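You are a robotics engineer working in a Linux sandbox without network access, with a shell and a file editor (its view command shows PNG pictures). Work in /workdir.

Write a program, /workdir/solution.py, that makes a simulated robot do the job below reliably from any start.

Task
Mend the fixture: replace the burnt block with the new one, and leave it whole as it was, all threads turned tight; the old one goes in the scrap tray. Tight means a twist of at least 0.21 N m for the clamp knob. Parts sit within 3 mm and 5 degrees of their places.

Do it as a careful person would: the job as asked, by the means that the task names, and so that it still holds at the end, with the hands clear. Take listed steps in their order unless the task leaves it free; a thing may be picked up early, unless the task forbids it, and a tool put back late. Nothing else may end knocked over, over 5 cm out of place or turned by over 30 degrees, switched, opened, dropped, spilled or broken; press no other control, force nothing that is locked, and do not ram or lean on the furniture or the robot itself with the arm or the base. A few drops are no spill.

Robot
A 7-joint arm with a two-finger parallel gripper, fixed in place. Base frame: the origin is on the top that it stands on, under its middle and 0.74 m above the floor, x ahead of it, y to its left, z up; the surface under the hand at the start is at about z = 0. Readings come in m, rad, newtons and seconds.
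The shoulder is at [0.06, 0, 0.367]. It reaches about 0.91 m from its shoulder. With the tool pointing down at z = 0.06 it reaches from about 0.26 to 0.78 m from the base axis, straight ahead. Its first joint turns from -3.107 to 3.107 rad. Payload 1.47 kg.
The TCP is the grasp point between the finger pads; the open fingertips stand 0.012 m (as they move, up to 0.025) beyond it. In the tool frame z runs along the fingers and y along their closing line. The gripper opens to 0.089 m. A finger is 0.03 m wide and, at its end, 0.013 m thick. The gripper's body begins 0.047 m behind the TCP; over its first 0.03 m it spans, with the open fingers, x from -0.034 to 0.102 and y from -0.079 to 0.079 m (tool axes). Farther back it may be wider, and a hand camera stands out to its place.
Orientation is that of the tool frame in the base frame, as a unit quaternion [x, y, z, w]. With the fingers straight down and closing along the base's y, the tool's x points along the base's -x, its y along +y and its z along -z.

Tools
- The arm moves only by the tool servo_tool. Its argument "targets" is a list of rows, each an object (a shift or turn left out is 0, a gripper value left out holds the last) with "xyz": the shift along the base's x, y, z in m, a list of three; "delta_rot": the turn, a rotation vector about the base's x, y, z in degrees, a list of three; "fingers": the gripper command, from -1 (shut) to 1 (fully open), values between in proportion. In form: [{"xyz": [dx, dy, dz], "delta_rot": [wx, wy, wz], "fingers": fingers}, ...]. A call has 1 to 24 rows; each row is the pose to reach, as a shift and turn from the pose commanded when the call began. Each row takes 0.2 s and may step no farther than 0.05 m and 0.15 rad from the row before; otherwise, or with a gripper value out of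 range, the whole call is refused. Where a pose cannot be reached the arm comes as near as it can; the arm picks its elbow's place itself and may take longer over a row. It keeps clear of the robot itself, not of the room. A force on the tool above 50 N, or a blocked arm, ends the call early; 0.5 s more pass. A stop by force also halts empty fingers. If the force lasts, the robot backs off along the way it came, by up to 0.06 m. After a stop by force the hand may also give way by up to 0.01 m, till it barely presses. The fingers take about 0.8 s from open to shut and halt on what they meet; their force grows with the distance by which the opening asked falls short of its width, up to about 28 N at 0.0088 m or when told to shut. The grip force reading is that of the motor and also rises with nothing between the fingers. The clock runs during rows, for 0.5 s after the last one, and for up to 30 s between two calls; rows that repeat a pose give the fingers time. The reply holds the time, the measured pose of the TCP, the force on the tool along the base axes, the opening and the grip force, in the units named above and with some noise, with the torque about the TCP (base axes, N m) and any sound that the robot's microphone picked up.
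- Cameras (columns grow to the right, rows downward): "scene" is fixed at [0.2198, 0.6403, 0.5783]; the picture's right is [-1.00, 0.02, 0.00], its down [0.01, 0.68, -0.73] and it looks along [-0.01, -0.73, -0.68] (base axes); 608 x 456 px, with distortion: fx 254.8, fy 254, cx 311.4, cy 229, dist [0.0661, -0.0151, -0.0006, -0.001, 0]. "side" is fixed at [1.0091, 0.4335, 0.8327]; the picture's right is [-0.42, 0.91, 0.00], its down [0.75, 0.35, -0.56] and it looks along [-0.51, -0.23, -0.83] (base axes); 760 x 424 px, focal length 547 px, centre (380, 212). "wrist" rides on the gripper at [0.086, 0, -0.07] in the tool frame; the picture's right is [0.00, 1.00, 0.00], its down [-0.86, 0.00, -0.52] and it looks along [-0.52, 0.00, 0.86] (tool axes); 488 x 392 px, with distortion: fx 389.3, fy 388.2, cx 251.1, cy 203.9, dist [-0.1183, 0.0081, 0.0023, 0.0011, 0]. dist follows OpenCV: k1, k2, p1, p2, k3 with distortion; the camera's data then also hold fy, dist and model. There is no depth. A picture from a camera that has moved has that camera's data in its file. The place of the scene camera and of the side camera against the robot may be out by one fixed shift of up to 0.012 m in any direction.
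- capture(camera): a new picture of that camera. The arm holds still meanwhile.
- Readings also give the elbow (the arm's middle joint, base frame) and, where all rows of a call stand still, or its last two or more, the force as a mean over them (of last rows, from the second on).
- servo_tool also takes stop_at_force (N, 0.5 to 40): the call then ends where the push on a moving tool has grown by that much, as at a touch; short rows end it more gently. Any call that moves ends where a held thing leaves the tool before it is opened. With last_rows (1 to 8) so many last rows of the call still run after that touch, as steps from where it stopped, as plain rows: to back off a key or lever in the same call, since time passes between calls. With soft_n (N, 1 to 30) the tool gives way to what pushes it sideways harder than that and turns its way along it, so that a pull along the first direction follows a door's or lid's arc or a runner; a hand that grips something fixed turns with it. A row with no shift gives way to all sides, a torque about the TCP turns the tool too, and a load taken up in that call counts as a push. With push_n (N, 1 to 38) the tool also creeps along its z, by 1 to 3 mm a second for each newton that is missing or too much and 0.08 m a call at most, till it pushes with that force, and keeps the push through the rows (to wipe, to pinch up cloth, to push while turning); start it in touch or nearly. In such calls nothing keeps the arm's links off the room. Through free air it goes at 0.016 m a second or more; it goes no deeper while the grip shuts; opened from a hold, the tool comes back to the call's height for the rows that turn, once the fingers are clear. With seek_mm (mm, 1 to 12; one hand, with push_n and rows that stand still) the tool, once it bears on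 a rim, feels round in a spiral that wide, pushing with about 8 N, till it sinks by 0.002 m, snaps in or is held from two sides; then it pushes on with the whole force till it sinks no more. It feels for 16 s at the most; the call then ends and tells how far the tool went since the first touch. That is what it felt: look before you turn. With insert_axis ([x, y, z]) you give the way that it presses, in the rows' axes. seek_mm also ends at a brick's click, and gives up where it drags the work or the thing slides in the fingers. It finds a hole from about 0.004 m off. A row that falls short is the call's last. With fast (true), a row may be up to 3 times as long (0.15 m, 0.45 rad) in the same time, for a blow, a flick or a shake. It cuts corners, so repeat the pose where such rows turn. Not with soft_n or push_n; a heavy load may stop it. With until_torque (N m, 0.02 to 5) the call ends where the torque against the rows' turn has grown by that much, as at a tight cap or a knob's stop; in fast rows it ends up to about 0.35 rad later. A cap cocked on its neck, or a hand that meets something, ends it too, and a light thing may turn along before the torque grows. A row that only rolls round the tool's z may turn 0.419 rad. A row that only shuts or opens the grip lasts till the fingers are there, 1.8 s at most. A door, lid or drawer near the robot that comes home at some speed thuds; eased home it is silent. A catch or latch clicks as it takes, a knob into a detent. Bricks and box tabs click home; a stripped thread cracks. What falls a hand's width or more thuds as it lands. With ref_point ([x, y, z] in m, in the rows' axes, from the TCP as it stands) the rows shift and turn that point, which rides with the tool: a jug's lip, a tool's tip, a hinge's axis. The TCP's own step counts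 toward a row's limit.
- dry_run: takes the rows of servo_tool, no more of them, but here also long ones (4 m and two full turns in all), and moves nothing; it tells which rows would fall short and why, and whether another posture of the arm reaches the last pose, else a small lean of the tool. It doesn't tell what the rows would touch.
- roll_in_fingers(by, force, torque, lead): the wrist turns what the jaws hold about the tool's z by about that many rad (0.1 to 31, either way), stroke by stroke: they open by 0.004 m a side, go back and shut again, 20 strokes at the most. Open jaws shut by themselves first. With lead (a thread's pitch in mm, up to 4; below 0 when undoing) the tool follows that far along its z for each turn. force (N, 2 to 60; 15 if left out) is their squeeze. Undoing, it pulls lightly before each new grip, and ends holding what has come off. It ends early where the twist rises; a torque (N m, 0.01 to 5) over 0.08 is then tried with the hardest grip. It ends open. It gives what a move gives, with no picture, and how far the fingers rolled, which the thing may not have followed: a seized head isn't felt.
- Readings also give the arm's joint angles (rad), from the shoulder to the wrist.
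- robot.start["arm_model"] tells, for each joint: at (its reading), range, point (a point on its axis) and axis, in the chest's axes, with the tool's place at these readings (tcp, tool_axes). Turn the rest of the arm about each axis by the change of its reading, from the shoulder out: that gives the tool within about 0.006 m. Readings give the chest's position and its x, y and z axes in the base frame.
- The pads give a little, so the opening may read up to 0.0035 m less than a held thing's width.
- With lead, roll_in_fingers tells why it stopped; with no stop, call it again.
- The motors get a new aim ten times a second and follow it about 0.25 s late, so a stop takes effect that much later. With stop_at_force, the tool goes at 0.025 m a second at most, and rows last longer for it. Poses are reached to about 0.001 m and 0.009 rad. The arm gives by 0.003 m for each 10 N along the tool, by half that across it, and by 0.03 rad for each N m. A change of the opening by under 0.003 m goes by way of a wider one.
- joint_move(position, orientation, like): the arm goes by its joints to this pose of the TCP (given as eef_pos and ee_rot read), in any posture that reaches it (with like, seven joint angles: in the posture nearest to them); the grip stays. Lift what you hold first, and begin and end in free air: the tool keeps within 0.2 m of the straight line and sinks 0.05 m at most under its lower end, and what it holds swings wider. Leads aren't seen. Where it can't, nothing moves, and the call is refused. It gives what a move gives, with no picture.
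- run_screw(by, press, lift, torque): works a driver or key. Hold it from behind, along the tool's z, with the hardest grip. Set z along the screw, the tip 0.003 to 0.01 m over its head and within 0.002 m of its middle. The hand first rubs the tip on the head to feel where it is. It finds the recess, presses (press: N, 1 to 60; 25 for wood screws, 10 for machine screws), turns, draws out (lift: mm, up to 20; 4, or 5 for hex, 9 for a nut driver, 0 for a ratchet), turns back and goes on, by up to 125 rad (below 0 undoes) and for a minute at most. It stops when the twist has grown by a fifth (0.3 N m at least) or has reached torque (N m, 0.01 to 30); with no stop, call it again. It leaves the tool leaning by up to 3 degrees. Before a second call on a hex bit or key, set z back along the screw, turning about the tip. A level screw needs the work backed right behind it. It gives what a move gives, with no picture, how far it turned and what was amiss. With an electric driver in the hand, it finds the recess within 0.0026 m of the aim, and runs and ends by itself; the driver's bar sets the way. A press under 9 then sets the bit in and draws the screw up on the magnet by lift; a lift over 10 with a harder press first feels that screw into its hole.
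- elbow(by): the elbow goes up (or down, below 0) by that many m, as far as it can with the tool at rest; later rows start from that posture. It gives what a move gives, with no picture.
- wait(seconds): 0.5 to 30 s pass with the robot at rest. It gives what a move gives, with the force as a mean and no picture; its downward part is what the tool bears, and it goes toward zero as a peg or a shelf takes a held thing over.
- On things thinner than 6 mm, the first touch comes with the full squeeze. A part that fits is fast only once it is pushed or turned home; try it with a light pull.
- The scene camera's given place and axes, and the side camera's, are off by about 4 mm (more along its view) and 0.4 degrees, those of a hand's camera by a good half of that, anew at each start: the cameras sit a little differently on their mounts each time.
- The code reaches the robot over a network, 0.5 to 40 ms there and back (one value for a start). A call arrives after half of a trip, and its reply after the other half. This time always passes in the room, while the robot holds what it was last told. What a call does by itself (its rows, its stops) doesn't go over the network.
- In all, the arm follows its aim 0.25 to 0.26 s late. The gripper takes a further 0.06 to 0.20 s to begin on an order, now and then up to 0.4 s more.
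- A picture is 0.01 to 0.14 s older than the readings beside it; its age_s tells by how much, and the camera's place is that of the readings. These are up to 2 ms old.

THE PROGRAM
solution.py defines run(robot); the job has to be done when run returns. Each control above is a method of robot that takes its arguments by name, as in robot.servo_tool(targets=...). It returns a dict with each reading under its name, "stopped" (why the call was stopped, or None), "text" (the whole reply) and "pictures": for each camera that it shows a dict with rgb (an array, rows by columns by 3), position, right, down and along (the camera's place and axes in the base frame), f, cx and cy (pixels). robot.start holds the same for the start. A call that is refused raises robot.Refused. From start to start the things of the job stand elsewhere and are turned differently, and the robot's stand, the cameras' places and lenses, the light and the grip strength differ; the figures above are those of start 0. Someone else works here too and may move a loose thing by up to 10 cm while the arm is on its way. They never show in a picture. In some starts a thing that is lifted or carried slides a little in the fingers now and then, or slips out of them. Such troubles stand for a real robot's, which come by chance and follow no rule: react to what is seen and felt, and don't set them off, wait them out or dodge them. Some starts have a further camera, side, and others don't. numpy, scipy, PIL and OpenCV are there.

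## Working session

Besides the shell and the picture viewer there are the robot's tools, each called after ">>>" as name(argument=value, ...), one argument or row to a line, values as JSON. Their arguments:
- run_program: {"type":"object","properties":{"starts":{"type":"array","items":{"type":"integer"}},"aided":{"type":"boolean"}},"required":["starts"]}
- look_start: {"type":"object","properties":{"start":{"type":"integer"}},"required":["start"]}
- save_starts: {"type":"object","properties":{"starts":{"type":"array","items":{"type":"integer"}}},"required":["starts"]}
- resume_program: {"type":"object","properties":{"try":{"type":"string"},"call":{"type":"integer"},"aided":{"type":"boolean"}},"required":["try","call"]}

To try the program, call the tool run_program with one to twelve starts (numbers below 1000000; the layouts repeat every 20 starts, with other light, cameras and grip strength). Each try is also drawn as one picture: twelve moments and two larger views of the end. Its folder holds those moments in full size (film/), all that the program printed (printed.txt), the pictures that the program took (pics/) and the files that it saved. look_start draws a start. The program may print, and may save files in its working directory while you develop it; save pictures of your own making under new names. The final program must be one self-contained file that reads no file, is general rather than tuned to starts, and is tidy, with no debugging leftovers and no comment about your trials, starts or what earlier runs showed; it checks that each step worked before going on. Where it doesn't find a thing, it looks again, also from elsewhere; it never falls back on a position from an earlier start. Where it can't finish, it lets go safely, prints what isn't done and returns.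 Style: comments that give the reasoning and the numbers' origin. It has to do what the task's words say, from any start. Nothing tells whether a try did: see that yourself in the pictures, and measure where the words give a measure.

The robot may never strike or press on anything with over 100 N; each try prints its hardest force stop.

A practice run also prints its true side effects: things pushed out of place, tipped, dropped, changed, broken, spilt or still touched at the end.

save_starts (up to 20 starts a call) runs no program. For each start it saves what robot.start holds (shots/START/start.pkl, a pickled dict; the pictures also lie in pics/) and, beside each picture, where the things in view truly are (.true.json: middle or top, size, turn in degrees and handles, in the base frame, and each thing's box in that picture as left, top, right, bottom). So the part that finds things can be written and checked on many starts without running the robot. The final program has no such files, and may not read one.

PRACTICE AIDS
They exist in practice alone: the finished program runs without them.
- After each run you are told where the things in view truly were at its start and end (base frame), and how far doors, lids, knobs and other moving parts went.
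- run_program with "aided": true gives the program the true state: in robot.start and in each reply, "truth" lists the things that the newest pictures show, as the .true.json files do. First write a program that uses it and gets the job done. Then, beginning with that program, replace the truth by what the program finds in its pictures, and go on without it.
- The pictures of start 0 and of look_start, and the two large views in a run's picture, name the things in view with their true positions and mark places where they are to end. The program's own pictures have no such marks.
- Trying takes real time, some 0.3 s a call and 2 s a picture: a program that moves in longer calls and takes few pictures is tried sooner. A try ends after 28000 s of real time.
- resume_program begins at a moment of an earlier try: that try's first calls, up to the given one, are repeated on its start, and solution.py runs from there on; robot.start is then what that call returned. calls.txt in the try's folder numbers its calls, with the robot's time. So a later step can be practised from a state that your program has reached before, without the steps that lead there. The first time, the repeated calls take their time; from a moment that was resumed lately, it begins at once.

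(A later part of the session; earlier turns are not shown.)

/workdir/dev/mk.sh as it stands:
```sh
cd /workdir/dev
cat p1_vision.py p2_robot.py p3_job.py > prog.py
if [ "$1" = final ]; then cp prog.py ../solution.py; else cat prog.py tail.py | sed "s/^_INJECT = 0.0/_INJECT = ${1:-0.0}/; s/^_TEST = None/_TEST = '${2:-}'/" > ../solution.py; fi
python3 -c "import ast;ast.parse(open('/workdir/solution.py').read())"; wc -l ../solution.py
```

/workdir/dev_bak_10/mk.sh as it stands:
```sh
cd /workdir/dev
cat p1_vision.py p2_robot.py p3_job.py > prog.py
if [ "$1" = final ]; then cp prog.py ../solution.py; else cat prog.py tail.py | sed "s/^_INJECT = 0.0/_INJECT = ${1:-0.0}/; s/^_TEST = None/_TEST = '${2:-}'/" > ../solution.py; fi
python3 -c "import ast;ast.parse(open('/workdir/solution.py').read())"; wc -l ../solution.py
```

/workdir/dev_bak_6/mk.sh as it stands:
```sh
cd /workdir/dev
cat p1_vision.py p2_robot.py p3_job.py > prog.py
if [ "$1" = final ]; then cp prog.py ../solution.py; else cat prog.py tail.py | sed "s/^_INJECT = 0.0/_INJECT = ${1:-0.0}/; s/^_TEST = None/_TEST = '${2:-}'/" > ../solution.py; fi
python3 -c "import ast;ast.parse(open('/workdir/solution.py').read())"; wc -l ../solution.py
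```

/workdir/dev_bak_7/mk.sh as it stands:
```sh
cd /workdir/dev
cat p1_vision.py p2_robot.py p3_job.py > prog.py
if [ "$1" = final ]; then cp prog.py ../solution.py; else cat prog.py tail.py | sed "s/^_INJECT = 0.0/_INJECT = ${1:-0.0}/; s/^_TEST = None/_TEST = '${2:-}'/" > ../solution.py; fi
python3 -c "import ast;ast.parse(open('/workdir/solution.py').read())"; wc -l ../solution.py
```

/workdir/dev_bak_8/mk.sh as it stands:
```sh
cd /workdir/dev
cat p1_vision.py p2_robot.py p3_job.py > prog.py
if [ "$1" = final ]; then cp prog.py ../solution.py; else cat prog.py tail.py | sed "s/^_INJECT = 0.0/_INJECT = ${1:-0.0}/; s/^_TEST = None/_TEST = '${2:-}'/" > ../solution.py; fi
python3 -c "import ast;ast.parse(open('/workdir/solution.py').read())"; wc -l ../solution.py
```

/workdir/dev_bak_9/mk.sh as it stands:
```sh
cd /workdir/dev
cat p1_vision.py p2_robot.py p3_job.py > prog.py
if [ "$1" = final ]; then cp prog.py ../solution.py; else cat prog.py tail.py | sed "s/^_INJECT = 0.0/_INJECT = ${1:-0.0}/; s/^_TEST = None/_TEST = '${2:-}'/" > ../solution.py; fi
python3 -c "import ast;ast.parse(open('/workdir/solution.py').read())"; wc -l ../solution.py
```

>>> run_program(
  starts=[2802,2818,2827],
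  aided=true,
)

```text
start 2802: the program ran to its end; ended at 673 s after 277 calls; force stops 0; side effects: none; picture: runs/069_start2802/film.png
truly, at the start (base frame, m): block middle [0.572, 0.25, 0.026], turned -180.0 degrees; block middle [0.537, 0.164, 0.01], turned 9.0 degrees; guide plate middle [0.52, 0.25, 0.036], turned -180.0 degrees; clamp knob middle [0.52, 0.25, 0.057], turned -180.0 degrees; burnt block middle [0.468, 0.25, 0.026], turned -180.0 degrees; scrap top [0.297, 0.347, 0.004], turned -159.0 degrees; scrap tray middle [0.297, 0.347, 0.014], turned -159.0 degrees
truly, at the end (base frame, m): block middle [0.572, 0.25, 0.026], turned 180.0 degrees; block middle [0.468, 0.25, 0.026], turned 0.0 degrees; guide plate middle [0.521, 0.249, 0.036], turned 180.0 degrees; clamp knob middle [0.52, 0.25, 0.057], turned 79.0 degrees; burnt block middle [0.295, 0.346, 0.014], turned -159.0 degrees; scrap top [0.297, 0.347, 0.004], turned -159.0 degrees; fixture leaflet middle [0.598, -0.009, 0.133], turned 172.0 degrees; exchange stand middle [0.732, 0.196, 0.005], turned 147.0 degrees; scrap tray middle [0.297, 0.347, 0.014], turned -159.0 degrees
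#276 The fixture is mended; the knob took 0.40 N m.
cpu 39 calls 277

start 2818: the program ran to its end; ended at 721 s after 260 calls; force stops 0; side effects: none; picture: runs/069_start2818/film.png
truly, at the start (base frame, m): block middle [0.572, 0.25, 0.026], turned -180.0 degrees; block middle [0.483, 0.143, 0.01], turned -111.0 degrees; guide plate middle [0.52, 0.25, 0.036], turned -180.0 degrees; clamp knob middle [0.52, 0.25, 0.057], turned -180.0 degrees; burnt block middle [0.468, 0.25, 0.026], turned -180.0 degrees; scrap top [0.332, 0.209, 0.004], turned -168.0 degrees; scrap tray middle [0.332, 0.209, 0.014], turned -168.0 degrees
truly, at the end (base frame, m): block middle [0.572, 0.25, 0.026], turned 180.0 degrees; block middle [0.468, 0.25, 0.026], turned 180.0 degrees; guide plate middle [0.521, 0.25, 0.036], turned 179.0 degrees; clamp knob middle [0.52, 0.25, 0.057], turned 93.0 degrees; burnt block middle [0.331, 0.209, 0.014], turned -168.0 degrees; scrap top [0.332, 0.209, 0.004], turned -168.0 degrees; fixture leaflet middle [0.518, -0.012, 0.133], turned 179.0 degrees; scrap tray middle [0.332, 0.209, 0.014], turned -168.0 degrees; exchange stand middle [0.731, 0.266, 0.005], turned 151.0 degrees
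#157 the knob is no longer as it was; trying again
#259 The fixture is mended; the knob took 0.36 N m.
cpu 78 calls 260

start 2827: the program ran to its end; ended at 717 s after 279 calls; force stops 0; side effects: none; picture: runs/069_start2827/film.png
truly, at the start (base frame, m): block middle [0.25, -0.572, 0.026], turned 90.0 degrees; block middle [0.2, -0.7, 0.01], turned 27.0 degrees; guide plate middle [0.25, -0.52, 0.036], turned 90.0 degrees; clamp knob middle [0.25, -0.52, 0.057], turned 90.0 degrees; burnt block middle [0.25, -0.468, 0.026], turned 90.0 degrees; scrap top [0.262, -0.324, 0.004], turned 101.0 degrees; fixture leaflet middle [-0.068, -0.465, 0.133], turned 80.0 degrees
truly, at the end (base frame, m): block middle [0.25, -0.572, 0.026], turned 90.0 degrees; block middle [0.25, -0.468, 0.026], turned -90.0 degrees; guide plate middle [0.25, -0.52, 0.036], turned 89.0 degrees; clamp knob middle [0.25, -0.52, 0.057], turned 7.0 degrees; burnt block middle [0.263, -0.326, 0.014], turned 101.0 degrees; scrap top [0.262, -0.324, 0.004], turned 101.0 degrees; scrap tray middle [0.262, -0.324, 0.014], turned 101.0 degrees; exchange stand middle [0.317, -0.705, 0.005], turned 63.0 degrees; fixture leaflet middle [-0.068, -0.465, 0.133], turned 80.0 degrees
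#122 LOST new block z 0.015
#278 The fixture is mended; the knob took 0.36 N m.
cpu 55 calls 279
```

```bash
cd /workdir; bash dev/mk.sh 0.15
```

```text
2186 ../solution.py
```

>>> run_program(
  starts=[2911,2902,2918,2913,2906,2909,2903,2905,2914,2919],
  aided=true,
)

```text
start 2911: the program ran to its end; ended at 851 s after 343 calls; force stops 0; side effects: none; picture: runs/070_start2911/film.png
truly, at the start (base frame, m): block middle [0.472, 0.25, 0.026], turned -180.0 degrees; block middle [0.667, 0.131, 0.01], turned 39.0 degrees; guide plate middle [0.42, 0.25, 0.036], turned -180.0 degrees; clamp knob middle [0.42, 0.25, 0.057], turned -180.0 degrees; burnt block middle [0.368, 0.25, 0.026], turned -180.0 degrees; scrap top [0.16, 0.29, 0.004], turned 160.0 degrees; exchange stand middle [0.585, 0.132, 0.005], turned -177.0 degrees; scrap tray middle [0.16, 0.29, 0.014], turned 160.0 degrees
truly, at the end (base frame, m): block middle [0.472, 0.25, 0.026], turned 180.0 degrees; block middle [0.368, 0.25, 0.026], turned 0.0 degrees; guide plate middle [0.42, 0.25, 0.036], turned 179.0 degrees; clamp knob middle [0.42, 0.25, 0.057], turned -130.0 degrees; burnt block middle [0.162, 0.294, 0.014], turned -110.0 degrees; scrap top [0.16, 0.29, 0.004], turned 160.0 degrees; fixture leaflet middle [0.449, -0.062, 0.133], turned -171.0 degrees; exchange stand middle [0.585, 0.132, 0.005], turned -177.0 degrees; scrap tray middle [0.16, 0.29, 0.014], turned 160.0 degrees
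#57 inj knob z 0.092
#87 inj guide plate z 0.088
#155 inj new block z 0.093
#342 The fixture is mended; the knob took 0.36 N m.
cpu 115 calls 343

start 2902: the program ran to its end; ended at 1078 s after 310 calls; force stops 0; side effects: pressed on wally- with the arm or base; picture: runs/070_start2902/film.png
truly, at the start (base frame, m): block middle [0.572, 0.25, 0.026], turned -180.0 degrees; block middle [0.537, 0.164, 0.01], turned 9.0 degrees; guide plate middle [0.52, 0.25, 0.036], turned -180.0 degrees; clamp knob middle [0.52, 0.25, 0.057], turned -180.0 degrees; burnt block middle [0.468, 0.25, 0.026], turned -180.0 degrees; scrap top [0.297, 0.347, 0.004], turned -159.0 degrees; fixture leaflet middle [0.598, -0.009, 0.133], turned 172.0 degrees
truly, at the end (base frame, m): block middle [0.572, 0.25, 0.026], turned -180.0 degrees; block middle [0.468, 0.25, 0.026], turned 0.0 degrees; guide plate middle [0.52, 0.251, 0.036], turned -180.0 degrees; clamp knob middle [0.338, 0.194, 0.014], turned -12.0 degrees; burnt block middle [0.296, 0.347, 0.014], turned -159.0 degrees; scrap top [0.297, 0.347, 0.004], turned -159.0 degrees; scrap tray middle [0.297, 0.347, 0.014], turned -159.0 degrees; fixture leaflet middle [0.598, -0.009, 0.133], turned 172.0 degrees
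#59 inj knob z 0.090
#89 inj guide plate z 0.088
#177 inj guide plate z 0.088
#212 the knob is no longer as it was; trying again
#240 the hand did not get to [0.393 0.297 0.316]: it fell short; trying again
#265 inj knob z 0.067
#286 the hand did not get to [0.285 0.102 0.045]: stopped in row 11: the arm was blocked (forearm on something outside); the commanded pose is now the measured one; trying again
#288 the hand did not get to [0.311 0.027 0.045]: stopped in row 4: the arm was blocked (forearm on something outside); the commanded pose is now the measured one; trying again
#290 the hand did not get to [0.258 0.147 0.045]: stopped in row 11: the arm was blocked (forearm on something outside); the commanded pose is now the measured one; trying again
#292 the hand did not get to [0.316 0.027 0.045]: stopped in row 18: the arm was blocked (forearm on something outside); the commanded pose is now the measured one; trying again
#294 the hand did not get to [0.311 0.097 0.045]: it fell short; trying again
#295 the hand did not get to [0.317 0.098 0.045]: it fell short; trying again
#296 the hand did not get to [0.289 0.213 0.045]: it fell short; trying again
#297 the hand did not get to [0.352 0.155 0.045]: it fell short; trying again
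#298 the hand did not get to [0.298 0.008 0.045]: it fell short; trying again
#299 the hand did not get to [0.308 0.11  0.045]: it fell short; trying again
#300 the hand did not get to [0.332 0.158 0.045]: it fell short; trying again
#301 the hand did not get to [ 0.283 -0.037  0.045]: it fell short; trying again
#301 Stopped: it kept going wrong. Not done: put the knob on and tighten it.
cpu 497 calls 310

start 2918: the program ran to its end; ended at 1076 s after 422 calls; force stops 0; side effects: none; picture: runs/070_start2918/film.png
truly, at the start (base frame, m): block middle [0.572, 0.25, 0.026], turned -180.0 degrees; block middle [0.483, 0.143, 0.01], turned -111.0 degrees; guide plate middle [0.52, 0.25, 0.036], turned -180.0 degrees; clamp knob middle [0.52, 0.25, 0.057], turned -180.0 degrees; burnt block middle [0.468, 0.25, 0.026], turned -180.0 degrees; scrap top [0.332, 0.209, 0.004], turned -168.0 degrees; scrap tray middle [0.332, 0.209, 0.014], turned -168.0 degrees
truly, at the end (base frame, m): block middle [0.572, 0.25, 0.026], turned 180.0 degrees; block middle [0.468, 0.25, 0.026], turned 180.0 degrees; guide plate middle [0.519, 0.251, 0.036], turned 180.0 degrees; clamp knob middle [0.52, 0.25, 0.057], turned -175.0 degrees; burnt block middle [0.33, 0.214, 0.019], turned 13.0 degrees; scrap top [0.33, 0.209, 0.004], turned -167.0 degrees; fixture leaflet middle [0.518, -0.012, 0.133], turned 179.0 degrees; scrap tray middle [0.33, 0.209, 0.014], turned -167.0 degrees; exchange stand middle [0.731, 0.266, 0.005], turned 151.0 degrees
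#59 inj knob z 0.091
#108 inj burnt block z 0.067
#207 inj guide plate z 0.085
#270 inj knob z 0.087
#282 the knob is no longer as it was; trying again
#421 The fixture is mended; the knob took 0.37 N m.
cpu 170 calls 422

start 2913: the program ran to its end; ended at 877 s after 351 calls; force stops 0; side effects: none; picture: runs/070_start2913/film.png
truly, at the start (base frame, m): block middle [0.522, 0.25, 0.026], turned -180.0 degrees; block middle [0.694, 0.338, 0.01], turned 112.0 degrees; guide plate middle [0.47, 0.25, 0.036], turned -180.0 degrees; clamp knob middle [0.47, 0.25, 0.057], turned -180.0 degrees; burnt block middle [0.418, 0.25, 0.026], turned -180.0 degrees; scrap top [0.183, 0.269, 0.004], turned 170.0 degrees; fixture leaflet middle [0.472, -0.068, 0.133], turned 176.0 degrees; scrap tray middle [0.183, 0.269, 0.014], turned 170.0 degrees; exchange stand middle [0.658, 0.217, 0.005], turned -168.0 degrees
truly, at the end (base frame, m): block middle [0.522, 0.25, 0.026], turned 180.0 degrees; block middle [0.418, 0.25, 0.026], turned 180.0 degrees; guide plate middle [0.469, 0.251, 0.036], turned 180.0 degrees; clamp knob middle [0.47, 0.25, 0.057], turned -175.0 degrees; burnt block middle [0.183, 0.274, 0.014], turned -100.0 degrees; scrap top [0.183, 0.269, 0.004], turned 170.0 degrees; exchange stand middle [0.658, 0.217, 0.005], turned -168.0 degrees; fixture leaflet middle [0.478, -0.077, 0.133], turned 178.0 degrees
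#225 inj knob z 0.086
#247 the elbow will not go up, and the forearm has too little room; trying again
#350 The fixture is mended; the knob took 0.38 N m.
cpu 121 calls 351

start 2906: the program ran to its end; ended at 1110 s after 425 calls; force stops 0; side effects: none; picture: runs/070_start2906/film.png
truly, at the start (base frame, m): block middle [0.522, 0.2, 0.026], turned -180.0 degrees; block middle [0.74, -0.007, 0.01], turned -166.0 degrees; guide plate middle [0.47, 0.2, 0.036], turned -180.0 degrees; clamp knob middle [0.47, 0.2, 0.057], turned -180.0 degrees; burnt block middle [0.418, 0.2, 0.026], turned -180.0 degrees; scrap top [0.279, 0.227, 0.004], turned -177.0 degrees; fixture leaflet middle [0.442, -0.022, 0.133], turned 176.0 degrees; scrap tray middle [0.279, 0.227, 0.014], turned -177.0 degrees; exchange stand middle [0.732, 0.228, 0.005], turned 176.0 degrees
truly, at the end (base frame, m): block middle [0.522, 0.2, 0.026], turned 180.0 degrees; block middle [0.418, 0.2, 0.026], turned 180.0 degrees; guide plate middle [0.47, 0.201, 0.036], turned 180.0 degrees; clamp knob middle [0.47, 0.2, 0.057], turned 110.0 degrees; burnt block middle [0.278, 0.227, 0.014], turned -177.0 degrees; scrap top [0.279, 0.227, 0.004], turned -177.0 degrees; scrap tray middle [0.279, 0.227, 0.014], turned -177.0 degrees; fixture leaflet middle [0.416, -0.107, 0.133], turned -164.0 degrees
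#78 inj guide plate z 0.088
#89 dragged guide plate to [550.6, 172.3, 8.5] yaw 0.4 tilt 20.5
#178 inj new block z 0.036
#283 the hand did not get to [0.205 0.356 0.043]: no way there is clear; trying again
#284 the hand did not get to [0.326 0.347 0.043]: it fell short; trying again
#424 The fixture is mended; the knob took 0.36 N m.
cpu 217 calls 425

start 2909: the program ran to its end; ended at 695 s after 268 calls; force stops 0; side effects: none; picture: runs/070_start2909/film.png
truly, at the start (base frame, m): block middle [0.2, 0.378, 0.026], turned 90.0 degrees; block middle [0.336, 0.221, 0.01], turned 113.0 degrees; guide plate middle [0.2, 0.43, 0.036], turned 90.0 degrees; clamp knob middle [0.2, 0.43, 0.057], turned 90.0 degrees; burnt block middle [0.2, 0.482, 0.026], turned 90.0 degrees; scrap top [0.232, 0.679, 0.004], turned 120.0 degrees
truly, at the end (base frame, m): block middle [0.2, 0.378, 0.026], turned 90.0 degrees; block middle [0.201, 0.482, 0.026], turned 90.0 degrees; guide plate middle [0.201, 0.43, 0.036], turned 90.0 degrees; clamp knob middle [0.2, 0.43, 0.057], turned 6.0 degrees; burnt block middle [0.232, 0.679, 0.014], turned 120.0 degrees; scrap top [0.232, 0.679, 0.004], turned 120.0 degrees; fixture leaflet middle [-0.034, 0.546, 0.133], turned 96.0 degrees; scrap tray middle [0.232, 0.679, 0.014], turned 120.0 degrees
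#126 the new block is no longer as it was; trying again
#140 inj new block z 0.093
#267 The fixture is mended; the knob took 0.36 N m.
cpu 51 calls 268

start 2903: the program ran to its end; ended at 692 s after 270 calls; force stops 0; side effects: none; picture: runs/070_start2903/film.png
truly, at the start (base frame, m): block middle [0.2, 0.378, 0.026], turned 90.0 degrees; block middle [0.316, 0.388, 0.01], turned -76.0 degrees; guide plate middle [0.2, 0.43, 0.036], turned 90.0 degrees; clamp knob middle [0.2, 0.43, 0.057], turned 90.0 degrees; burnt block middle [0.2, 0.482, 0.026], turned 90.0 degrees; scrap top [0.21, 0.735, 0.004], turned 89.0 degrees; exchange stand middle [0.146, 0.219, 0.005], turned 81.0 degrees
truly, at the end (base frame, m): block middle [0.2, 0.378, 0.026], turned 90.0 degrees; block middle [0.2, 0.482, 0.026], turned -91.0 degrees; guide plate middle [0.2, 0.429, 0.036], turned 89.0 degrees; clamp knob middle [0.2, 0.43, 0.057], turned 13.0 degrees; burnt block middle [0.21, 0.735, 0.014], turned 87.0 degrees; scrap top [0.21, 0.735, 0.004], turned 89.0 degrees; exchange stand middle [0.146, 0.219, 0.005], turned 81.0 degrees; fixture leaflet middle [-0.144, 0.486, 0.133], turned 93.0 degrees
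#182 inj knob z 0.085
#269 The fixture is mended; the knob took 0.36 N m.
cpu 50 calls 270

start 2905: the program ran to its end; ended at 938 s after 355 calls; force stops 0; side effects: none; picture: runs/070_start2905/film.png
truly, at the start (base frame, m): block middle [0.2, -0.522, 0.026], turned 90.0 degrees; block middle [0.215, -0.662, 0.01], turned -8.0 degrees; guide plate middle [0.2, -0.47, 0.036], turned 90.0 degrees; clamp knob middle [0.2, -0.47, 0.057], turned 90.0 degrees; burnt block middle [0.2, -0.418, 0.026], turned 90.0 degrees; scrap top [0.1, -0.209, 0.004], turned 55.0 degrees; fixture leaflet middle [-0.04, -0.586, 0.133], turned 87.0 degrees; scrap tray middle [0.1, -0.209, 0.014], turned 55.0 degrees
truly, at the end (base frame, m): block middle [0.2, -0.522, 0.026], turned 90.0 degrees; block middle [0.2, -0.418, 0.026], turned -90.0 degrees; guide plate middle [0.2, -0.469, 0.036], turned 89.0 degrees; clamp knob middle [0.2, -0.47, 0.057], turned 175.0 degrees; burnt block middle [0.101, -0.211, 0.014], turned 55.0 degrees; scrap top [0.1, -0.209, 0.004], turned 55.0 degrees; fixture leaflet middle [-0.04, -0.586, 0.133], turned 87.0 degrees
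#59 inj knob z 0.090
#115 inj burnt block z 0.071
#237 inj knob z 0.086
#354 The fixture is mended; the knob took 0.37 N m.
cpu 132 calls 355

start 2914: the program ran to its end; ended at 858 s after 353 calls; force stops 0; side effects: none; picture: runs/070_start2914/film.png
truly, at the start (base frame, m): block middle [0.25, -0.572, 0.026], turned 90.0 degrees; block middle [0.259, -0.728, 0.01], turned 26.0 degrees; guide plate middle [0.25, -0.52, 0.036], turned 90.0 degrees; clamp knob middle [0.25, -0.52, 0.057], turned 90.0 degrees; burnt block middle [0.25, -0.468, 0.026], turned 90.0 degrees; scrap top [0.274, -0.263, 0.004], turned 74.0 degrees; fixture leaflet middle [-0.076, -0.503, 0.133], turned 79.0 degrees; scrap tray middle [0.274, -0.263, 0.014], turned 74.0 degrees; exchange stand middle [0.138, -0.636, 0.005], turned 82.0 degrees
truly, at the end (base frame, m): block middle [0.25, -0.572, 0.026], turned 90.0 degrees; block middle [0.25, -0.468, 0.026], turned 90.0 degrees; guide plate middle [0.25, -0.52, 0.036], turned 89.0 degrees; clamp knob middle [0.25, -0.52, 0.057], turned -137.0 degrees; burnt block middle [0.274, -0.263, 0.014], turned 74.0 degrees; scrap top [0.274, -0.263, 0.004], turned 74.0 degrees; exchange stand middle [0.138, -0.636, 0.005], turned 82.0 degrees; fixture leaflet middle [-0.076, -0.503, 0.133], turned 79.0 degrees; scrap tray middle [0.274, -0.263, 0.014], turned 74.0 degrees
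#60 inj knob z 0.093
#159 inj new block z 0.051
#194 inj guide plate z 0.034
#352 The fixture is mended; the knob took 0.38 N m.
cpu 109 calls 353

start 2919: the program ran to its end; ended at 718 s after 292 calls; force stops 0; side effects: none; picture: runs/070_start2919/film.png
truly, at the start (base frame, m): block middle [0.378, 0.1, 0.026], turned 0.0 degrees; block middle [0.197, 0.269, 0.01], turned 161.0 degrees; guide plate middle [0.43, 0.1, 0.036], turned 0.0 degrees; clamp knob middle [0.43, 0.1, 0.057], turned 0.0 degrees; burnt block middle [0.482, 0.1, 0.026], turned 0.0 degrees; scrap top [0.712, 0.132, 0.004], turned -16.0 degrees; fixture leaflet middle [0.485, 0.362, 0.133], turned -8.0 degrees; exchange stand middle [0.213, 0.115, 0.005], turned -2.0 degrees
truly, at the end (base frame, m): block middle [0.378, 0.1, 0.026], turned 0.0 degrees; block middle [0.482, 0.1, 0.026], turned 180.0 degrees; guide plate middle [0.429, 0.1, 0.036], turned 0.0 degrees; clamp knob middle [0.43, 0.1, 0.057], turned -59.0 degrees; burnt block middle [0.71, 0.132, 0.014], turned -15.0 degrees; scrap top [0.712, 0.132, 0.004], turned -16.0 degrees; fixture leaflet middle [0.485, 0.362, 0.133], turned -8.0 degrees; exchange stand middle [0.213, 0.115, 0.005], turned -2.0 degrees
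#207 inj knob z 0.035
#291 The fixture is mended; the knob took 0.36 N m.
cpu 52 calls 292
```

```bash
cd /workdir; grep -E "^ *#(20[5-9]|2[1-9][0-9]) " runs/070_start2902/log.txt | grep -v -E "settled|fingers" | cut -c1-235 | head -70
```

```text
   #205 at [0.5027, 0.3552, 0.1138] [0.834, 0.63, -0.175, 1.826, 0.159, 0.7, 0.087] lack 0.002
 #206 recognise1 knob 1.00 [516.6, 361.5, 30.0] yaw 5.6 tilt 180.0 ERR [0.6, 0.5, -0.0] dyaw 8.6 truetilt 180
   #207 at [0.5117, 0.3713, 0.1169] [1.056, 0.714, -0.422, 1.737, 0.387, 0.773, 1.344] lack 0.009
   #208 t=504.9 elbow {'by': 0.012468387856702453} [0.5112, 0.3712, 0.1164] j7 1.48 force: [0.2, 0.1, 0.8] | wrist_torque: [-0.01, -0.02, -0.03] | width: 0.0734 | grasp_force: 0.0
 #209 recognise1 knob 1.00 [516.5, 360.9, 30.0] yaw 8.8 tilt 180.0 ERR [0.5, -0.1, -0.0] dyaw 11.8 truetilt 180
 #209 recognise2 knob 1.00 [516.5, 361.2, 30.0] yaw 11.7 tilt 180.0 ERR [0.5, 0.2, -0.0] dyaw 14.7 truetilt 180
   #210 t=511.5 servo_tool {} [0.5114, 0.371, 0.1163] j7 1.48 force: [0.3, -0.7, 0.3] | mean force: [-0.1, 0.33, -0.01] | wrist_torque: [-0.01, -0.01, 0.0] | width: 0.0514 | grasp_force: 0.0
   #211 at [0.5474, 0.351, 0.0578] [0.414, 1.255, 0.106, 0.873, 0.314, 1.475, 0.677] lack -0.008
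   #213 at [0.5075, 0.3618, 0.1134] [0.696, 0.642, -0.019, 1.792, 0.021, 0.705, 0.672] lack 0.001
 #214 recognise1 knob 1.00 [575.4, 439.1, 30.0] yaw 10.3 tilt 180.0 ERR [0.4, -0.9, -0.0] dyaw 12.3 truetilt 180
   #216 at [0.5543, 0.4079, 0.1602] [0.92, 0.66, -0.265, 1.7, 0.274, 0.607, 1.902] lack 0.003
   #217 t=526.0 elbow {'by': 0.006065379071414021} [0.5542, 0.408, 0.1604] j7 1.93 force: [-0.7, 0.8, 0.2] | wrist_torque: [0.0, -0.01, -0.03] | width: 0.0514 | grasp_force: 0.1
 #218 recognise1 knob 1.00 [575.3, 440.2, 30.0] yaw 13.4 tilt 180.0 ERR [0.3, 0.2, -0.0] dyaw 15.4 truetilt 180
 #218 recognise2 knob 0.99 [575.2, 439.3, 30.0] yaw 14.4 tilt 180.0 ERR [0.2, -0.7, 0.0] dyaw 16.4 truetilt 180
   #219 t=531.3 servo_tool {} [0.5543, 0.4079, 0.1603] j7 1.93 force: [0.5, 0.0, -0.5] | mean force: [0.11, 0.21, 0.19] | wrist_torque: [0.04, 0.04, 0.01] | width: 0.0514 | grasp_force: 0.0
   #221 at [0.5907, 0.4108, 0.0563] [0.387, 1.152, 0.166, 1.133, 0.553, 0.997, 1.15] lack -0.01
 #222 close_on knob [575.4, 439.8, 28.8] yaw 14.4 tilt 180.0 ERR [0.4, -0.2, -1.2] dyaw 16.4 truetilt 180 lean [35. -5.  0.] twist 1.71 w 0.032
   #229 t=542.4 servo_tool {} [0.5839, 0.4262, 0.0294] j7 1.16 force: [0.7, 0.6, 0.1] | mean force: [-0.06, 0.32, -0.02] | wrist_torque: [-0.01, -0.03, -0.02] | width: 0.0313 | grasp_force: 28.3
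   #232 at [0.3408, 0.2356, 0.0478] [0.518, 1.122, -0.155, 2.665, -0.571, -1.567, -0.257] lack 0.013
   #233 t=561.8 elbow {'by': 0.015690447950108207} [0.3409, 0.2356, 0.0481] j7 -0.26 force: [0.9, 0.1, -1.0] | wrist_torque: [0.01, 0.01, 0.02] | width: 0.0313 | grasp_force: 27.7
 #234 grip knob True [-12.3   0.7  10.2] pitch 149.5 ERR [1.5, 1.4, -1.0] dyaw -1.4 truetilt 90
   #236 t=564.5 servo_tool {'stop_at_force': 4} [0.3415, 0.2351, 0.032] j7 -0.20 force: [0.0, -0.3, 1.4] | wrist_torque: [0.0, 0.01, -0.01] | width: 0.0313 | grasp_force: 27.5 | stopped in row 5: the force on the tool changed by as muc
 #236 let_go knob [342.9, 236.1, 16.1] yaw 149.9 tilt 93.6
   #237 t=565.6 servo_tool {} [0.3415, 0.2352, 0.0319] j7 -0.20 force: [0.7, 0.8, -0.5] | mean force: [-0.16, -0.17, 0.31] | wrist_torque: [0.0, 0.01, -0.03] | width: 0.051 | grasp_force: 0.2
   #238 t=566.5 servo_tool {'stop_at_force': 15} [0.3406, 0.2314, 0.0348] j7 -0.21 force: [-0.4, -0.2, -0.3] | wrist_torque: [-0.01, 0.01, 0.03] | width: 0.051 | grasp_force: 0.1 | out of reach, approached as far as the arm can: row 2 
   #239 t=567.6 servo_tool {} [0.3396, 0.2322, 0.0474] j7 -0.18 force: [0.0, 0.2, -1.0] | wrist_torque: [-0.01, 0.0, -0.03] | width: 0.051 | grasp_force: 0.0 | out of reach, approached as far as the arm can: row 1 (row 1: the arm would
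   #240 t=572.2 servo_tool {} [0.372, 0.269, 0.3137] j7 2.80 force: [0.4, 0.3, 0.3] | wrist_torque: [-0.03, -0.01, -0.02] | width: 0.051 | grasp_force: 0.0 | out of reach, approached as far as the arm can: row 15 (row 15: joint 5 at it
   #242 t=580.6 joint_move {'position': [0.3715, 0.2691, 0.3728], 'orientation': [0.8884232910845563, 0.459025114627169, -5.440023698573294e-17, 2.810718186782047e-17], 'like': [-0.719, -0.216, 1.232, 1.95, 0.0, 1.0, -0.241295463996753
   #243 at [0.3529, 0.2377, 0.1146] [-0.155, 0.236, 0.777, 2.571, -0.401, 0.435, -0.782] lack 0.003
   #244 t=586.3 elbow {'by': 0.006353719500489016} [0.3533, 0.2378, 0.1144] j7 -0.81 force: [0.3, 0.1, -0.5] | wrist_torque: [0.0, 0.01, -0.04] | width: 0.051 | grasp_force: 0.1
 #245 recognise1 knob 0.95 [342.3, 236.1, 16.0] yaw 153.2 tilt 86.5 ERR [0.3, 1.3, 0.9] dyaw 2.2 truetilt 90
   #246 at [0.3381, 0.2483, 0.1176] [0.192, 0.161, 0.506, 2.599, -0.199, 0.41, 0.682] lack 0.0
 #247 recognise1 knob 0.92 [342.6, 236.0, 15.5] yaw 149.3 tilt 85.8 ERR [1.2, 0.9, 0.6] dyaw -1.7 truetilt 90
 #247 recognise2 knob 0.98 [342.1, 235.6, 14.1] yaw 150.5 tilt 85.7 ERR [0.4, 0.7, -0.7] dyaw -0.5 truetilt 90
   #248 t=596.6 servo_tool {} [0.3381, 0.2483, 0.1176] j7 0.68 force: [-0.2, -0.2, 0.4] | mean force: [0.28, -0.21, 0.01] | wrist_torque: [-0.02, 0.0, 0.0] | width: 0.051 | grasp_force: 0.0
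   #250 at [0.3639, 0.2779, 0.0575] [0.403, 0.812, 0.464, 1.81, -0.48, 1.267, 0.098] lack 0.012
   #251 t=603.9 elbow {'by': 0.014540960088216034} [0.3644, 0.2779, 0.0576] j7 -0.01 force: [-0.2, 0.2, 0.6] | wrist_torque: [-0.04, -0.04, 0.02] | width: 0.051 | grasp_force: 0.0
 #252 close_on knob [342.0, 235.3, 14.8] yaw 150.0 tilt 90.0 ERR [0.5, 0.3, -1.2] dyaw -1.0 truetilt 90 lean [-12.  37.   0.] twist -0.32 w 0.032
   #261 t=613.0 servo_tool {} [0.3587, 0.2638, 0.0289] j7 -0.00 force: [-0.7, 1.0, 0.6] | mean force: [-0.18, -0.08, 0.42] | wrist_torque: [-0.04, 0.04, 0.01] | width: 0.031 | grasp_force: 28.0
   #265 t=641.0 servo_tool {} [0.2933, 0.1791, 0.089] j7 -0.34 force: [0.4, -0.3, -0.1] | mean force: [0.02, -0.05, -0.04] | wrist_torque: [0.03, -0.01, 0.02] | width: 0.0 | grasp_force: 20.0
   #266 t=642.3 servo_tool {} [0.2933, 0.1791, 0.0889] j7 -0.34 force: [0.1, 0.8, -0.1] | mean force: [-0.04, 0.03, 0.18] | wrist_torque: [-0.02, 0.0, -0.04] | width: 0.0601 | grasp_force: 0.1
   #267 at [0.3139, 0.193, 0.1167] [0.218, 0.007, 0.429, 2.791, -0.021, 0.347, -1.061] lack -0.004
 #268 recognise1 knob 1.00 [308.1, 194.0, 9.3] yaw 156.0 tilt 70.2 ERR [-0.1, 0.3, 0.4] dyaw -7.0 truetilt 70
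   #269 at [0.3051, 0.205, 0.114] [0.262, 0.019, 0.429, 2.793, -0.031, 0.33, 0.562] lack -0.002
 #270 recognise1 knob 1.00 [308.2, 193.9, 8.9] yaw 155.4 tilt 69.5 ERR [0.2, 0.1, 0.2] dyaw -7.6 truetilt 70
 #270 recognise2 knob 1.00 [308.1, 193.8, 8.5] yaw 156.2 tilt 69.7 ERR [0.0, 0.1, -0.3] dyaw -6.8 truetilt 70
   #271 t=653.9 servo_tool {} [0.3051, 0.2051, 0.114] j7 0.56 force: [0.2, -0.5, -0.2] | mean force: [0.04, -0.05, 0.21] | wrist_torque: [-0.03, 0.01, 0.03] | width: 0.0522 | grasp_force: 0.0
   #272 at [0.3241, 0.2229, 0.0657] [0.314, 0.387, 0.386, 2.452, -0.421, 0.62, 0.014] lack 0.004
   #273 t=657.8 elbow {'by': 0.007390469140213682} [0.324, 0.2227, 0.0658] j7 -0.05 force: [0.2, -0.2, -0.6] | wrist_torque: [-0.01, -0.02, -0.01] | width: 0.0522 | grasp_force: 0.0
 #274 close_on knob [308.1, 193.8, 8.3] yaw 155.5 tilt 70.3 ERR [0.1, 0.0, -0.6] dyaw -7.5 truetilt 70 lean [-5. 15.  0.] twist -0.36 w 0.032
   #283 t=667.0 servo_tool {} [0.321, 0.2142, 0.0309] j7 -0.01 force: [0.0, 0.1, 0.3] | mean force: [-0.05, 0.03, 0.33] | wrist_torque: [0.0, 0.0, -0.02] | width: 0.0311 | grasp_force: 27.8
   #285 t=696.7 servo_tool {} [0.2813, 0.1494, 0.0674] j7 -0.84 force: [0.4, -0.2, 0.1] | wrist_torque: [-0.05, -0.01, -0.01] | width: 0.0311 | grasp_force: 27.8 | the forearm leant on something, up to 79 N | hardest press of base, tru
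   #287 t=724.3 servo_tool {} [0.2808, 0.1419, 0.0656] j7 -0.85 force: [-0.1, 0.7, -1.1] | wrist_torque: [0.0, 0.02, -0.01] | width: 0.0311 | grasp_force: 27.6 | the forearm leant on something, up to 92 N | hardest press of base, trunk
   #289 t=754.3 servo_tool {} [0.259, 0.1593, 0.0657] j7 -0.90 force: [0.6, -0.2, -0.7] | wrist_torque: [0.0, 0.02, 0.04] | width: 0.0311 | grasp_force: 28.1 | the forearm leant on something, up to 288 N | hardest press of base, trunk 
   #291 t=786.4 servo_tool {} [0.2909, 0.0335, 0.067] j7 -0.30 force: [-0.1, 0.5, 0.3] | wrist_torque: [0.01, 0.0, -0.01] | width: 0.0311 | grasp_force: 28.8 | the forearm leant on something, up to 50 N | hardest press of base, trunk o
   #293 t=820.8 servo_tool {} [0.3041, 0.0839, 0.0669] j7 3.06 force: [-0.5, 0.2, -0.4] | wrist_torque: [0.01, -0.02, 0.02] | width: 0.0311 | grasp_force: 27.9 | out of reach, approached as far as the arm can: row 24 (row 24: joint 2, 
   #294 t=821.5 servo_tool {} [0.3045, 0.0839, 0.068] j7 3.05 force: [0.0, 0.7, 0.1] | wrist_torque: [-0.01, 0.01, 0.04] | width: 0.0311 | grasp_force: 28.3 | out of reach, approached as far as the arm can: row 1 (row 1: joint 2, 7 at 
   #295 t=844.9 servo_tool {} [0.305, 0.0842, 0.0679] j7 3.06 force: [0.1, 0.2, -0.8] | wrist_torque: [-0.03, 0.01, -0.03] | width: 0.0311 | grasp_force: 28.0 | out of reach, approached as far as the arm can: row 2 (row 2: joint 2, 7 a
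   #296 t=872.8 servo_tool {} [0.3057, 0.0892, 0.0888] j7 3.05 force: [-0.4, -0.4, -0.2] | wrist_torque: [0.02, 0.0, 0.01] | width: 0.0311 | grasp_force: 27.4 | out of reach, approached as far as the arm can: row 2 (row 2: joint 2, 7 a
   #297 t=898.0 servo_tool {} [0.3066, 0.0883, 0.0885] j7 3.06 force: [0.1, -0.3, -0.6] | wrist_torque: [0.0, -0.01, 0.01] | width: 0.0311 | grasp_force: 28.1 | out of reach, approached as far as the arm can: row 2 (row 2: joint 2, 7 a
   #298 t=921.3 servo_tool {} [0.3063, 0.0869, 0.0896] j7 3.06 force: [0.6, 0.0, -0.1] | wrist_torque: [0.0, 0.03, 0.02] | width: 0.0311 | grasp_force: 27.8 | out of reach, approached as far as the arm can: row 2 (row 2: joint 2, 7 at 
   #299 t=946.1 servo_tool {} [0.3068, 0.0854, 0.0898] j7 3.06 force: [-0.1, -0.4, -0.5] | wrist_torque: [0.0, 0.01, -0.02] | width: 0.0311 | grasp_force: 27.4 | out of reach, approached as far as the arm can: row 2 (row 2: joint 2, 7 
```

View /workdir/runs/070_start2902/film.png

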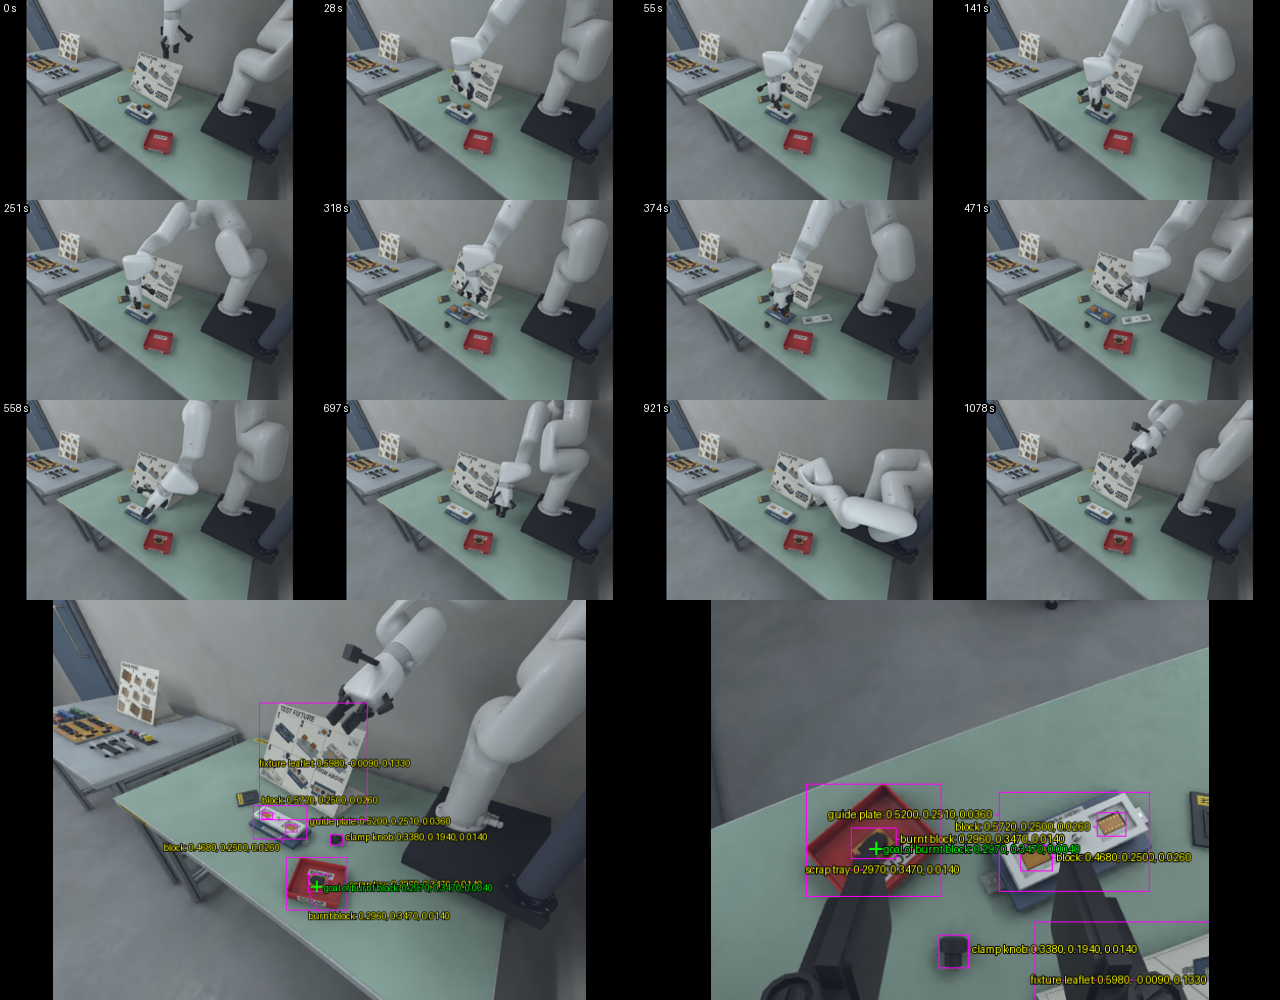

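View /workdir/runs/070_start2906/film.png

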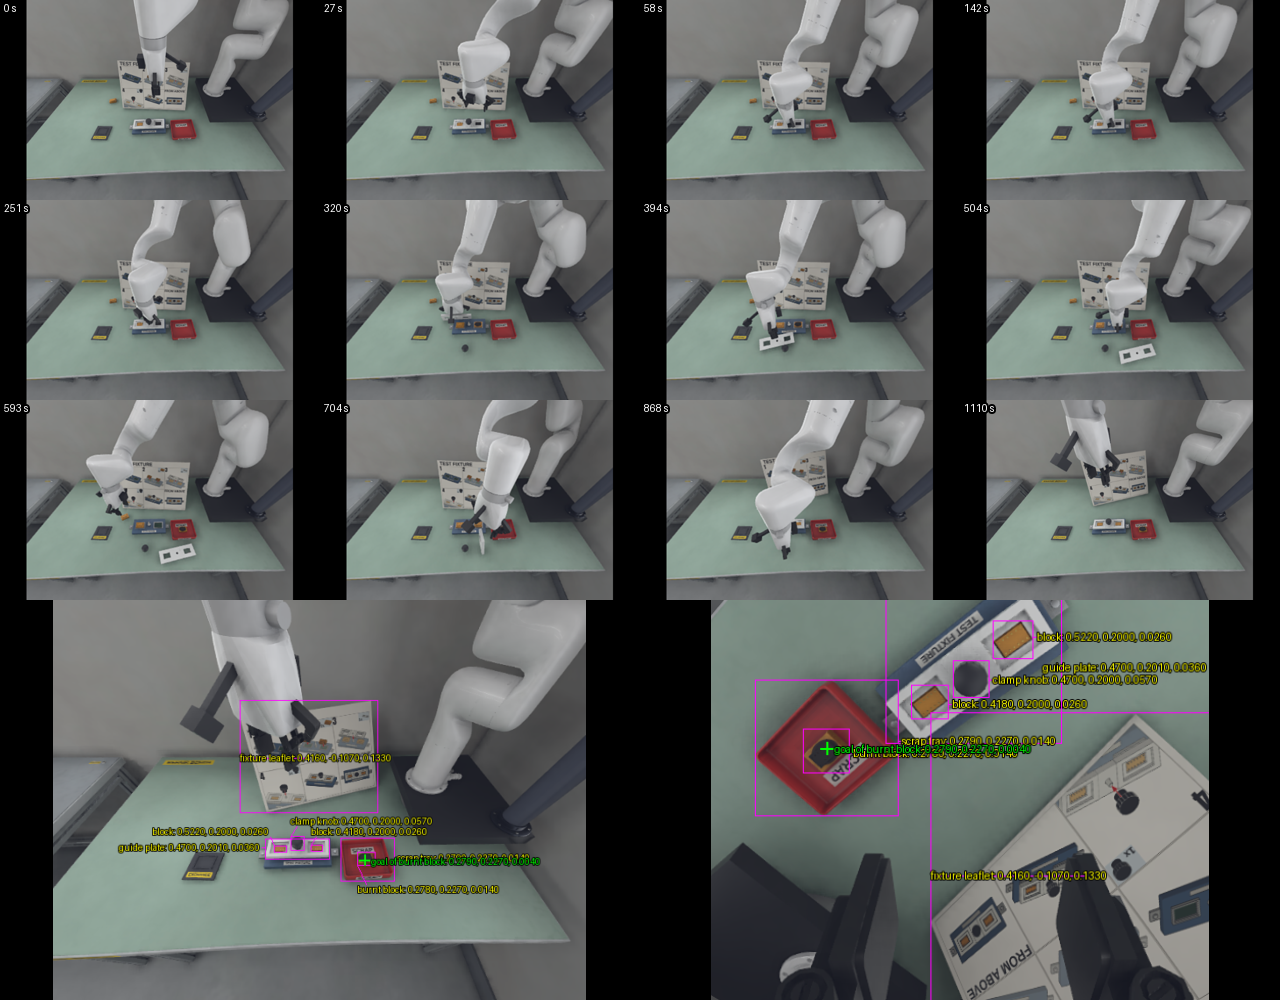

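```bash
cd /workdir; grep -E "^ *#(2[4-9][0-9]|30[0-9]) " runs/070_start2906/log.txt | grep -v -E "settled|fingers|servo_tool \{\}.*mean force|elbow \{" | cut -c1-215 | head -44; ls runs/070_start2906/*.pkl runs/070_start2902/*.pkl | xargs -n1 basename | tr '\n' ' '; grep -E "#(285|287|289) t" runs/070_start2902/log.txt | cut -c190-520; python3 - <<'E'
from PIL import Image
import glob
a=[Image.open(f).convert('RGB') for f in glob.glob('/workdir/runs/070_start2902/film/09*')+glob.glob('/workdir/runs/070_start2906/film/09*')]
W=sum(i.width for i in a); o=Image.new('RGB',(W,a[0].height)); x=0
for i in a: o.paste(i,(x,0)); x+=i.width
o.save('/tmp/a.png')
E
```

```text
   #241 at [0.3736, 0.3598, 0.0755] [0.548, 0.834, 0.213, 1.618, 0.147, 1.239, 0.447] lack -0.002
 #242 close_on guide plate [324.0, 348.8, 11.5] yaw 11.3 tilt 180.0 ERR [0.0, -0.2, -0.5] dyaw 0.3 truetilt 180 lean [23. 27. -0.] twist 0.70 w 0.054
   #254 at [0.3761, 0.3195, 0.1175] [1.742, 0.449, -0.698, 2.499, -2.129, 0.574, 3.037] lack -0.049
 #255 grip guide plate True [-3.1  0.  25.8] pitch 145.4 ERR [1.1, 0.5, -0.7] dyaw 59.0 truetilt 89
   #257 t=682.0 servo_tool {'stop_at_force': 4} [0.3756, 0.32, 0.1041] j7 3.06 force: [0.4, 0.5, 1.1] | wrist_torque: [0.01, -0.05, -0.04] | width: 0.0539 | grasp_force: 27.9 | stopped in row 5: the force on the too
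 #257 let_go guide plate [394.8, 323.8, 87.0] yaw -155.5 tilt 89.7
   #260 at [0.4022, 0.3234, 0.2171] [2.84, -0.328, -2.04, 2.18, -0.394, 0.85, 1.855] lack 0.01
 #262 recognise1 guide plate 0.85 [393.7, 323.1, 87.0] yaw -113.8 tilt 90.0 ERR [0.6, -0.7, 0.0] dyaw 55.2 truetilt 90
   #263 at [0.3821, 0.3086, 0.2143] [2.299, -0.382, -1.559, 2.45, -0.712, 0.588, 0.513] lack 0.022
 #265 recognise1 guide plate 0.70 [393.3, 323.4, 87.0] yaw -2.3 tilt 90.0 ERR [0.2, -0.4, -0.0] dyaw -13.3 truetilt 90
 #265 recognise2 guide plate 0.81 [393.4, 323.5, 87.0] yaw -54.1 tilt 90.0 ERR [0.3, -0.4, -0.0] dyaw -65.1 truetilt 90
   #268 at [0.4634, 0.3386, 0.168] [3.06, -1.468, -1.639, 1.182, -0.953, 1.915, 0.977] lack 0.127
 #272 close_on guide plate [393.5, 323.4, 87.0] yaw -61.4 tilt 90.0 ERR [0.4, -0.4, -0.0] dyaw -72.4 truetilt 90 lean [18. 30. -0.] twist 0.54 w 0.054
   #284 t=770.8 servo_tool {'stop_at_force': 10} [0.3459, 0.3499, 0.1373] j7 2.26 force: [0.4, 0.3, -1.1] | wrist_torque: [0.04, 0.01, 0.01] | width: 0.054 | grasp_force: 27.7 | out of reach, approached as far as th
   #285 at [0.3232, 0.3504, 0.0434] [3.06, -1.511, -2.035, 2.498, -2.587, 1.953, 2.34] lack 0.148
 #289 grip guide plate True [-10.7   0.1  33.6] pitch 55.5 ERR [1.5, 0.5, -0.4] dyaw 0.4 truetilt 0
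   #291 t=786.4 servo_tool {'stop_at_force': 4} [0.3235, 0.3543, 0.0279] j7 2.31 force: [-0.5, 0.0, 0.4] | wrist_torque: [0.04, -0.11, -0.03] | width: 0.054 | grasp_force: 27.4 | stopped in row 5: the force on the t
 #291 let_go guide plate [345.1, 356.2, 0.1] yaw -174.6 tilt 0.5
   #293 t=791.5 servo_tool {'stop_at_force': 15} [0.2625, 0.35, 0.0767] j7 2.15 force: [-0.9, 0.4, -1.0] | wrist_torque: [0.03, 0.0, 0.0] | width: 0.0737 | grasp_force: 0.0 | the forearm leant on something, up to 55
   #294 t=793.0 servo_tool {} [0.2625, 0.3472, 0.1934] j7 1.79 force: [0.7, 0.2, -0.5] | wrist_torque: [-0.02, 0.01, 0.03] | width: 0.0737 | grasp_force: 0.1 | out of reach, approached as far as the arm can: row 5 (
   #296 at [0.3301, 0.3333, 0.1333] [2.517, -1.808, -1.52, 2.457, -1.848, 1.66, 2.684] lack 0.345
 #298 recognise1 guide plate 0.97 [343.8, 355.4, -0.0] yaw -174.5 tilt 0.0 ERR [-0.2, -0.6, -0.0] dyaw 0.5 truetilt 0
   #302 at [0.3436, 0.3551, 0.0429] [2.882, -1.171, -1.991, 2.154, -1.431, 1.014, -1.468] lack 0.132
 #306 close_on guide plate [343.4, 355.5, -0.1] yaw -174.5 tilt 0.0 ERR [-0.6, -0.5, -0.1] dyaw 0.5 truetilt 0 lean [-0. -0.  0.] twist -2.34 w 0.054
park_101.pkl park_230.pkl park_262.pkl park_284.pkl park_286.pkl park_288.pkl park_290.pkl park_292.pkl park_294.pkl park_295.pkl park_296.pkl park_297.pkl park_298.pkl park_299.pkl park_300.pkl park_301.pkl park_302.pkl park_304.pkl park_56.pkl park_86.pkl park_105.pkl park_124.pkl park_194.pkl park_252.pkl park_282.pkl park_283.pkl park_284.pkl park_57.pkl park_75.pkl thing, up to 79 N | hardest press of base, trunk or arm so far: 78 N | stopped in row 11: the arm was blocked (forearm on something outside); the commanded pose is now the measured one
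ing, up to 92 N | hardest press of base, trunk or arm so far: 90 N | stopped in row 4: the arm was blocked (forearm on something outside); the commanded pose is now the measured one
g, up to 288 N | hardest press of base, trunk or arm so far: 284 N | stopped in row 11: the arm was blocked (forearm on something outside); the commanded pose is now the measured one
```

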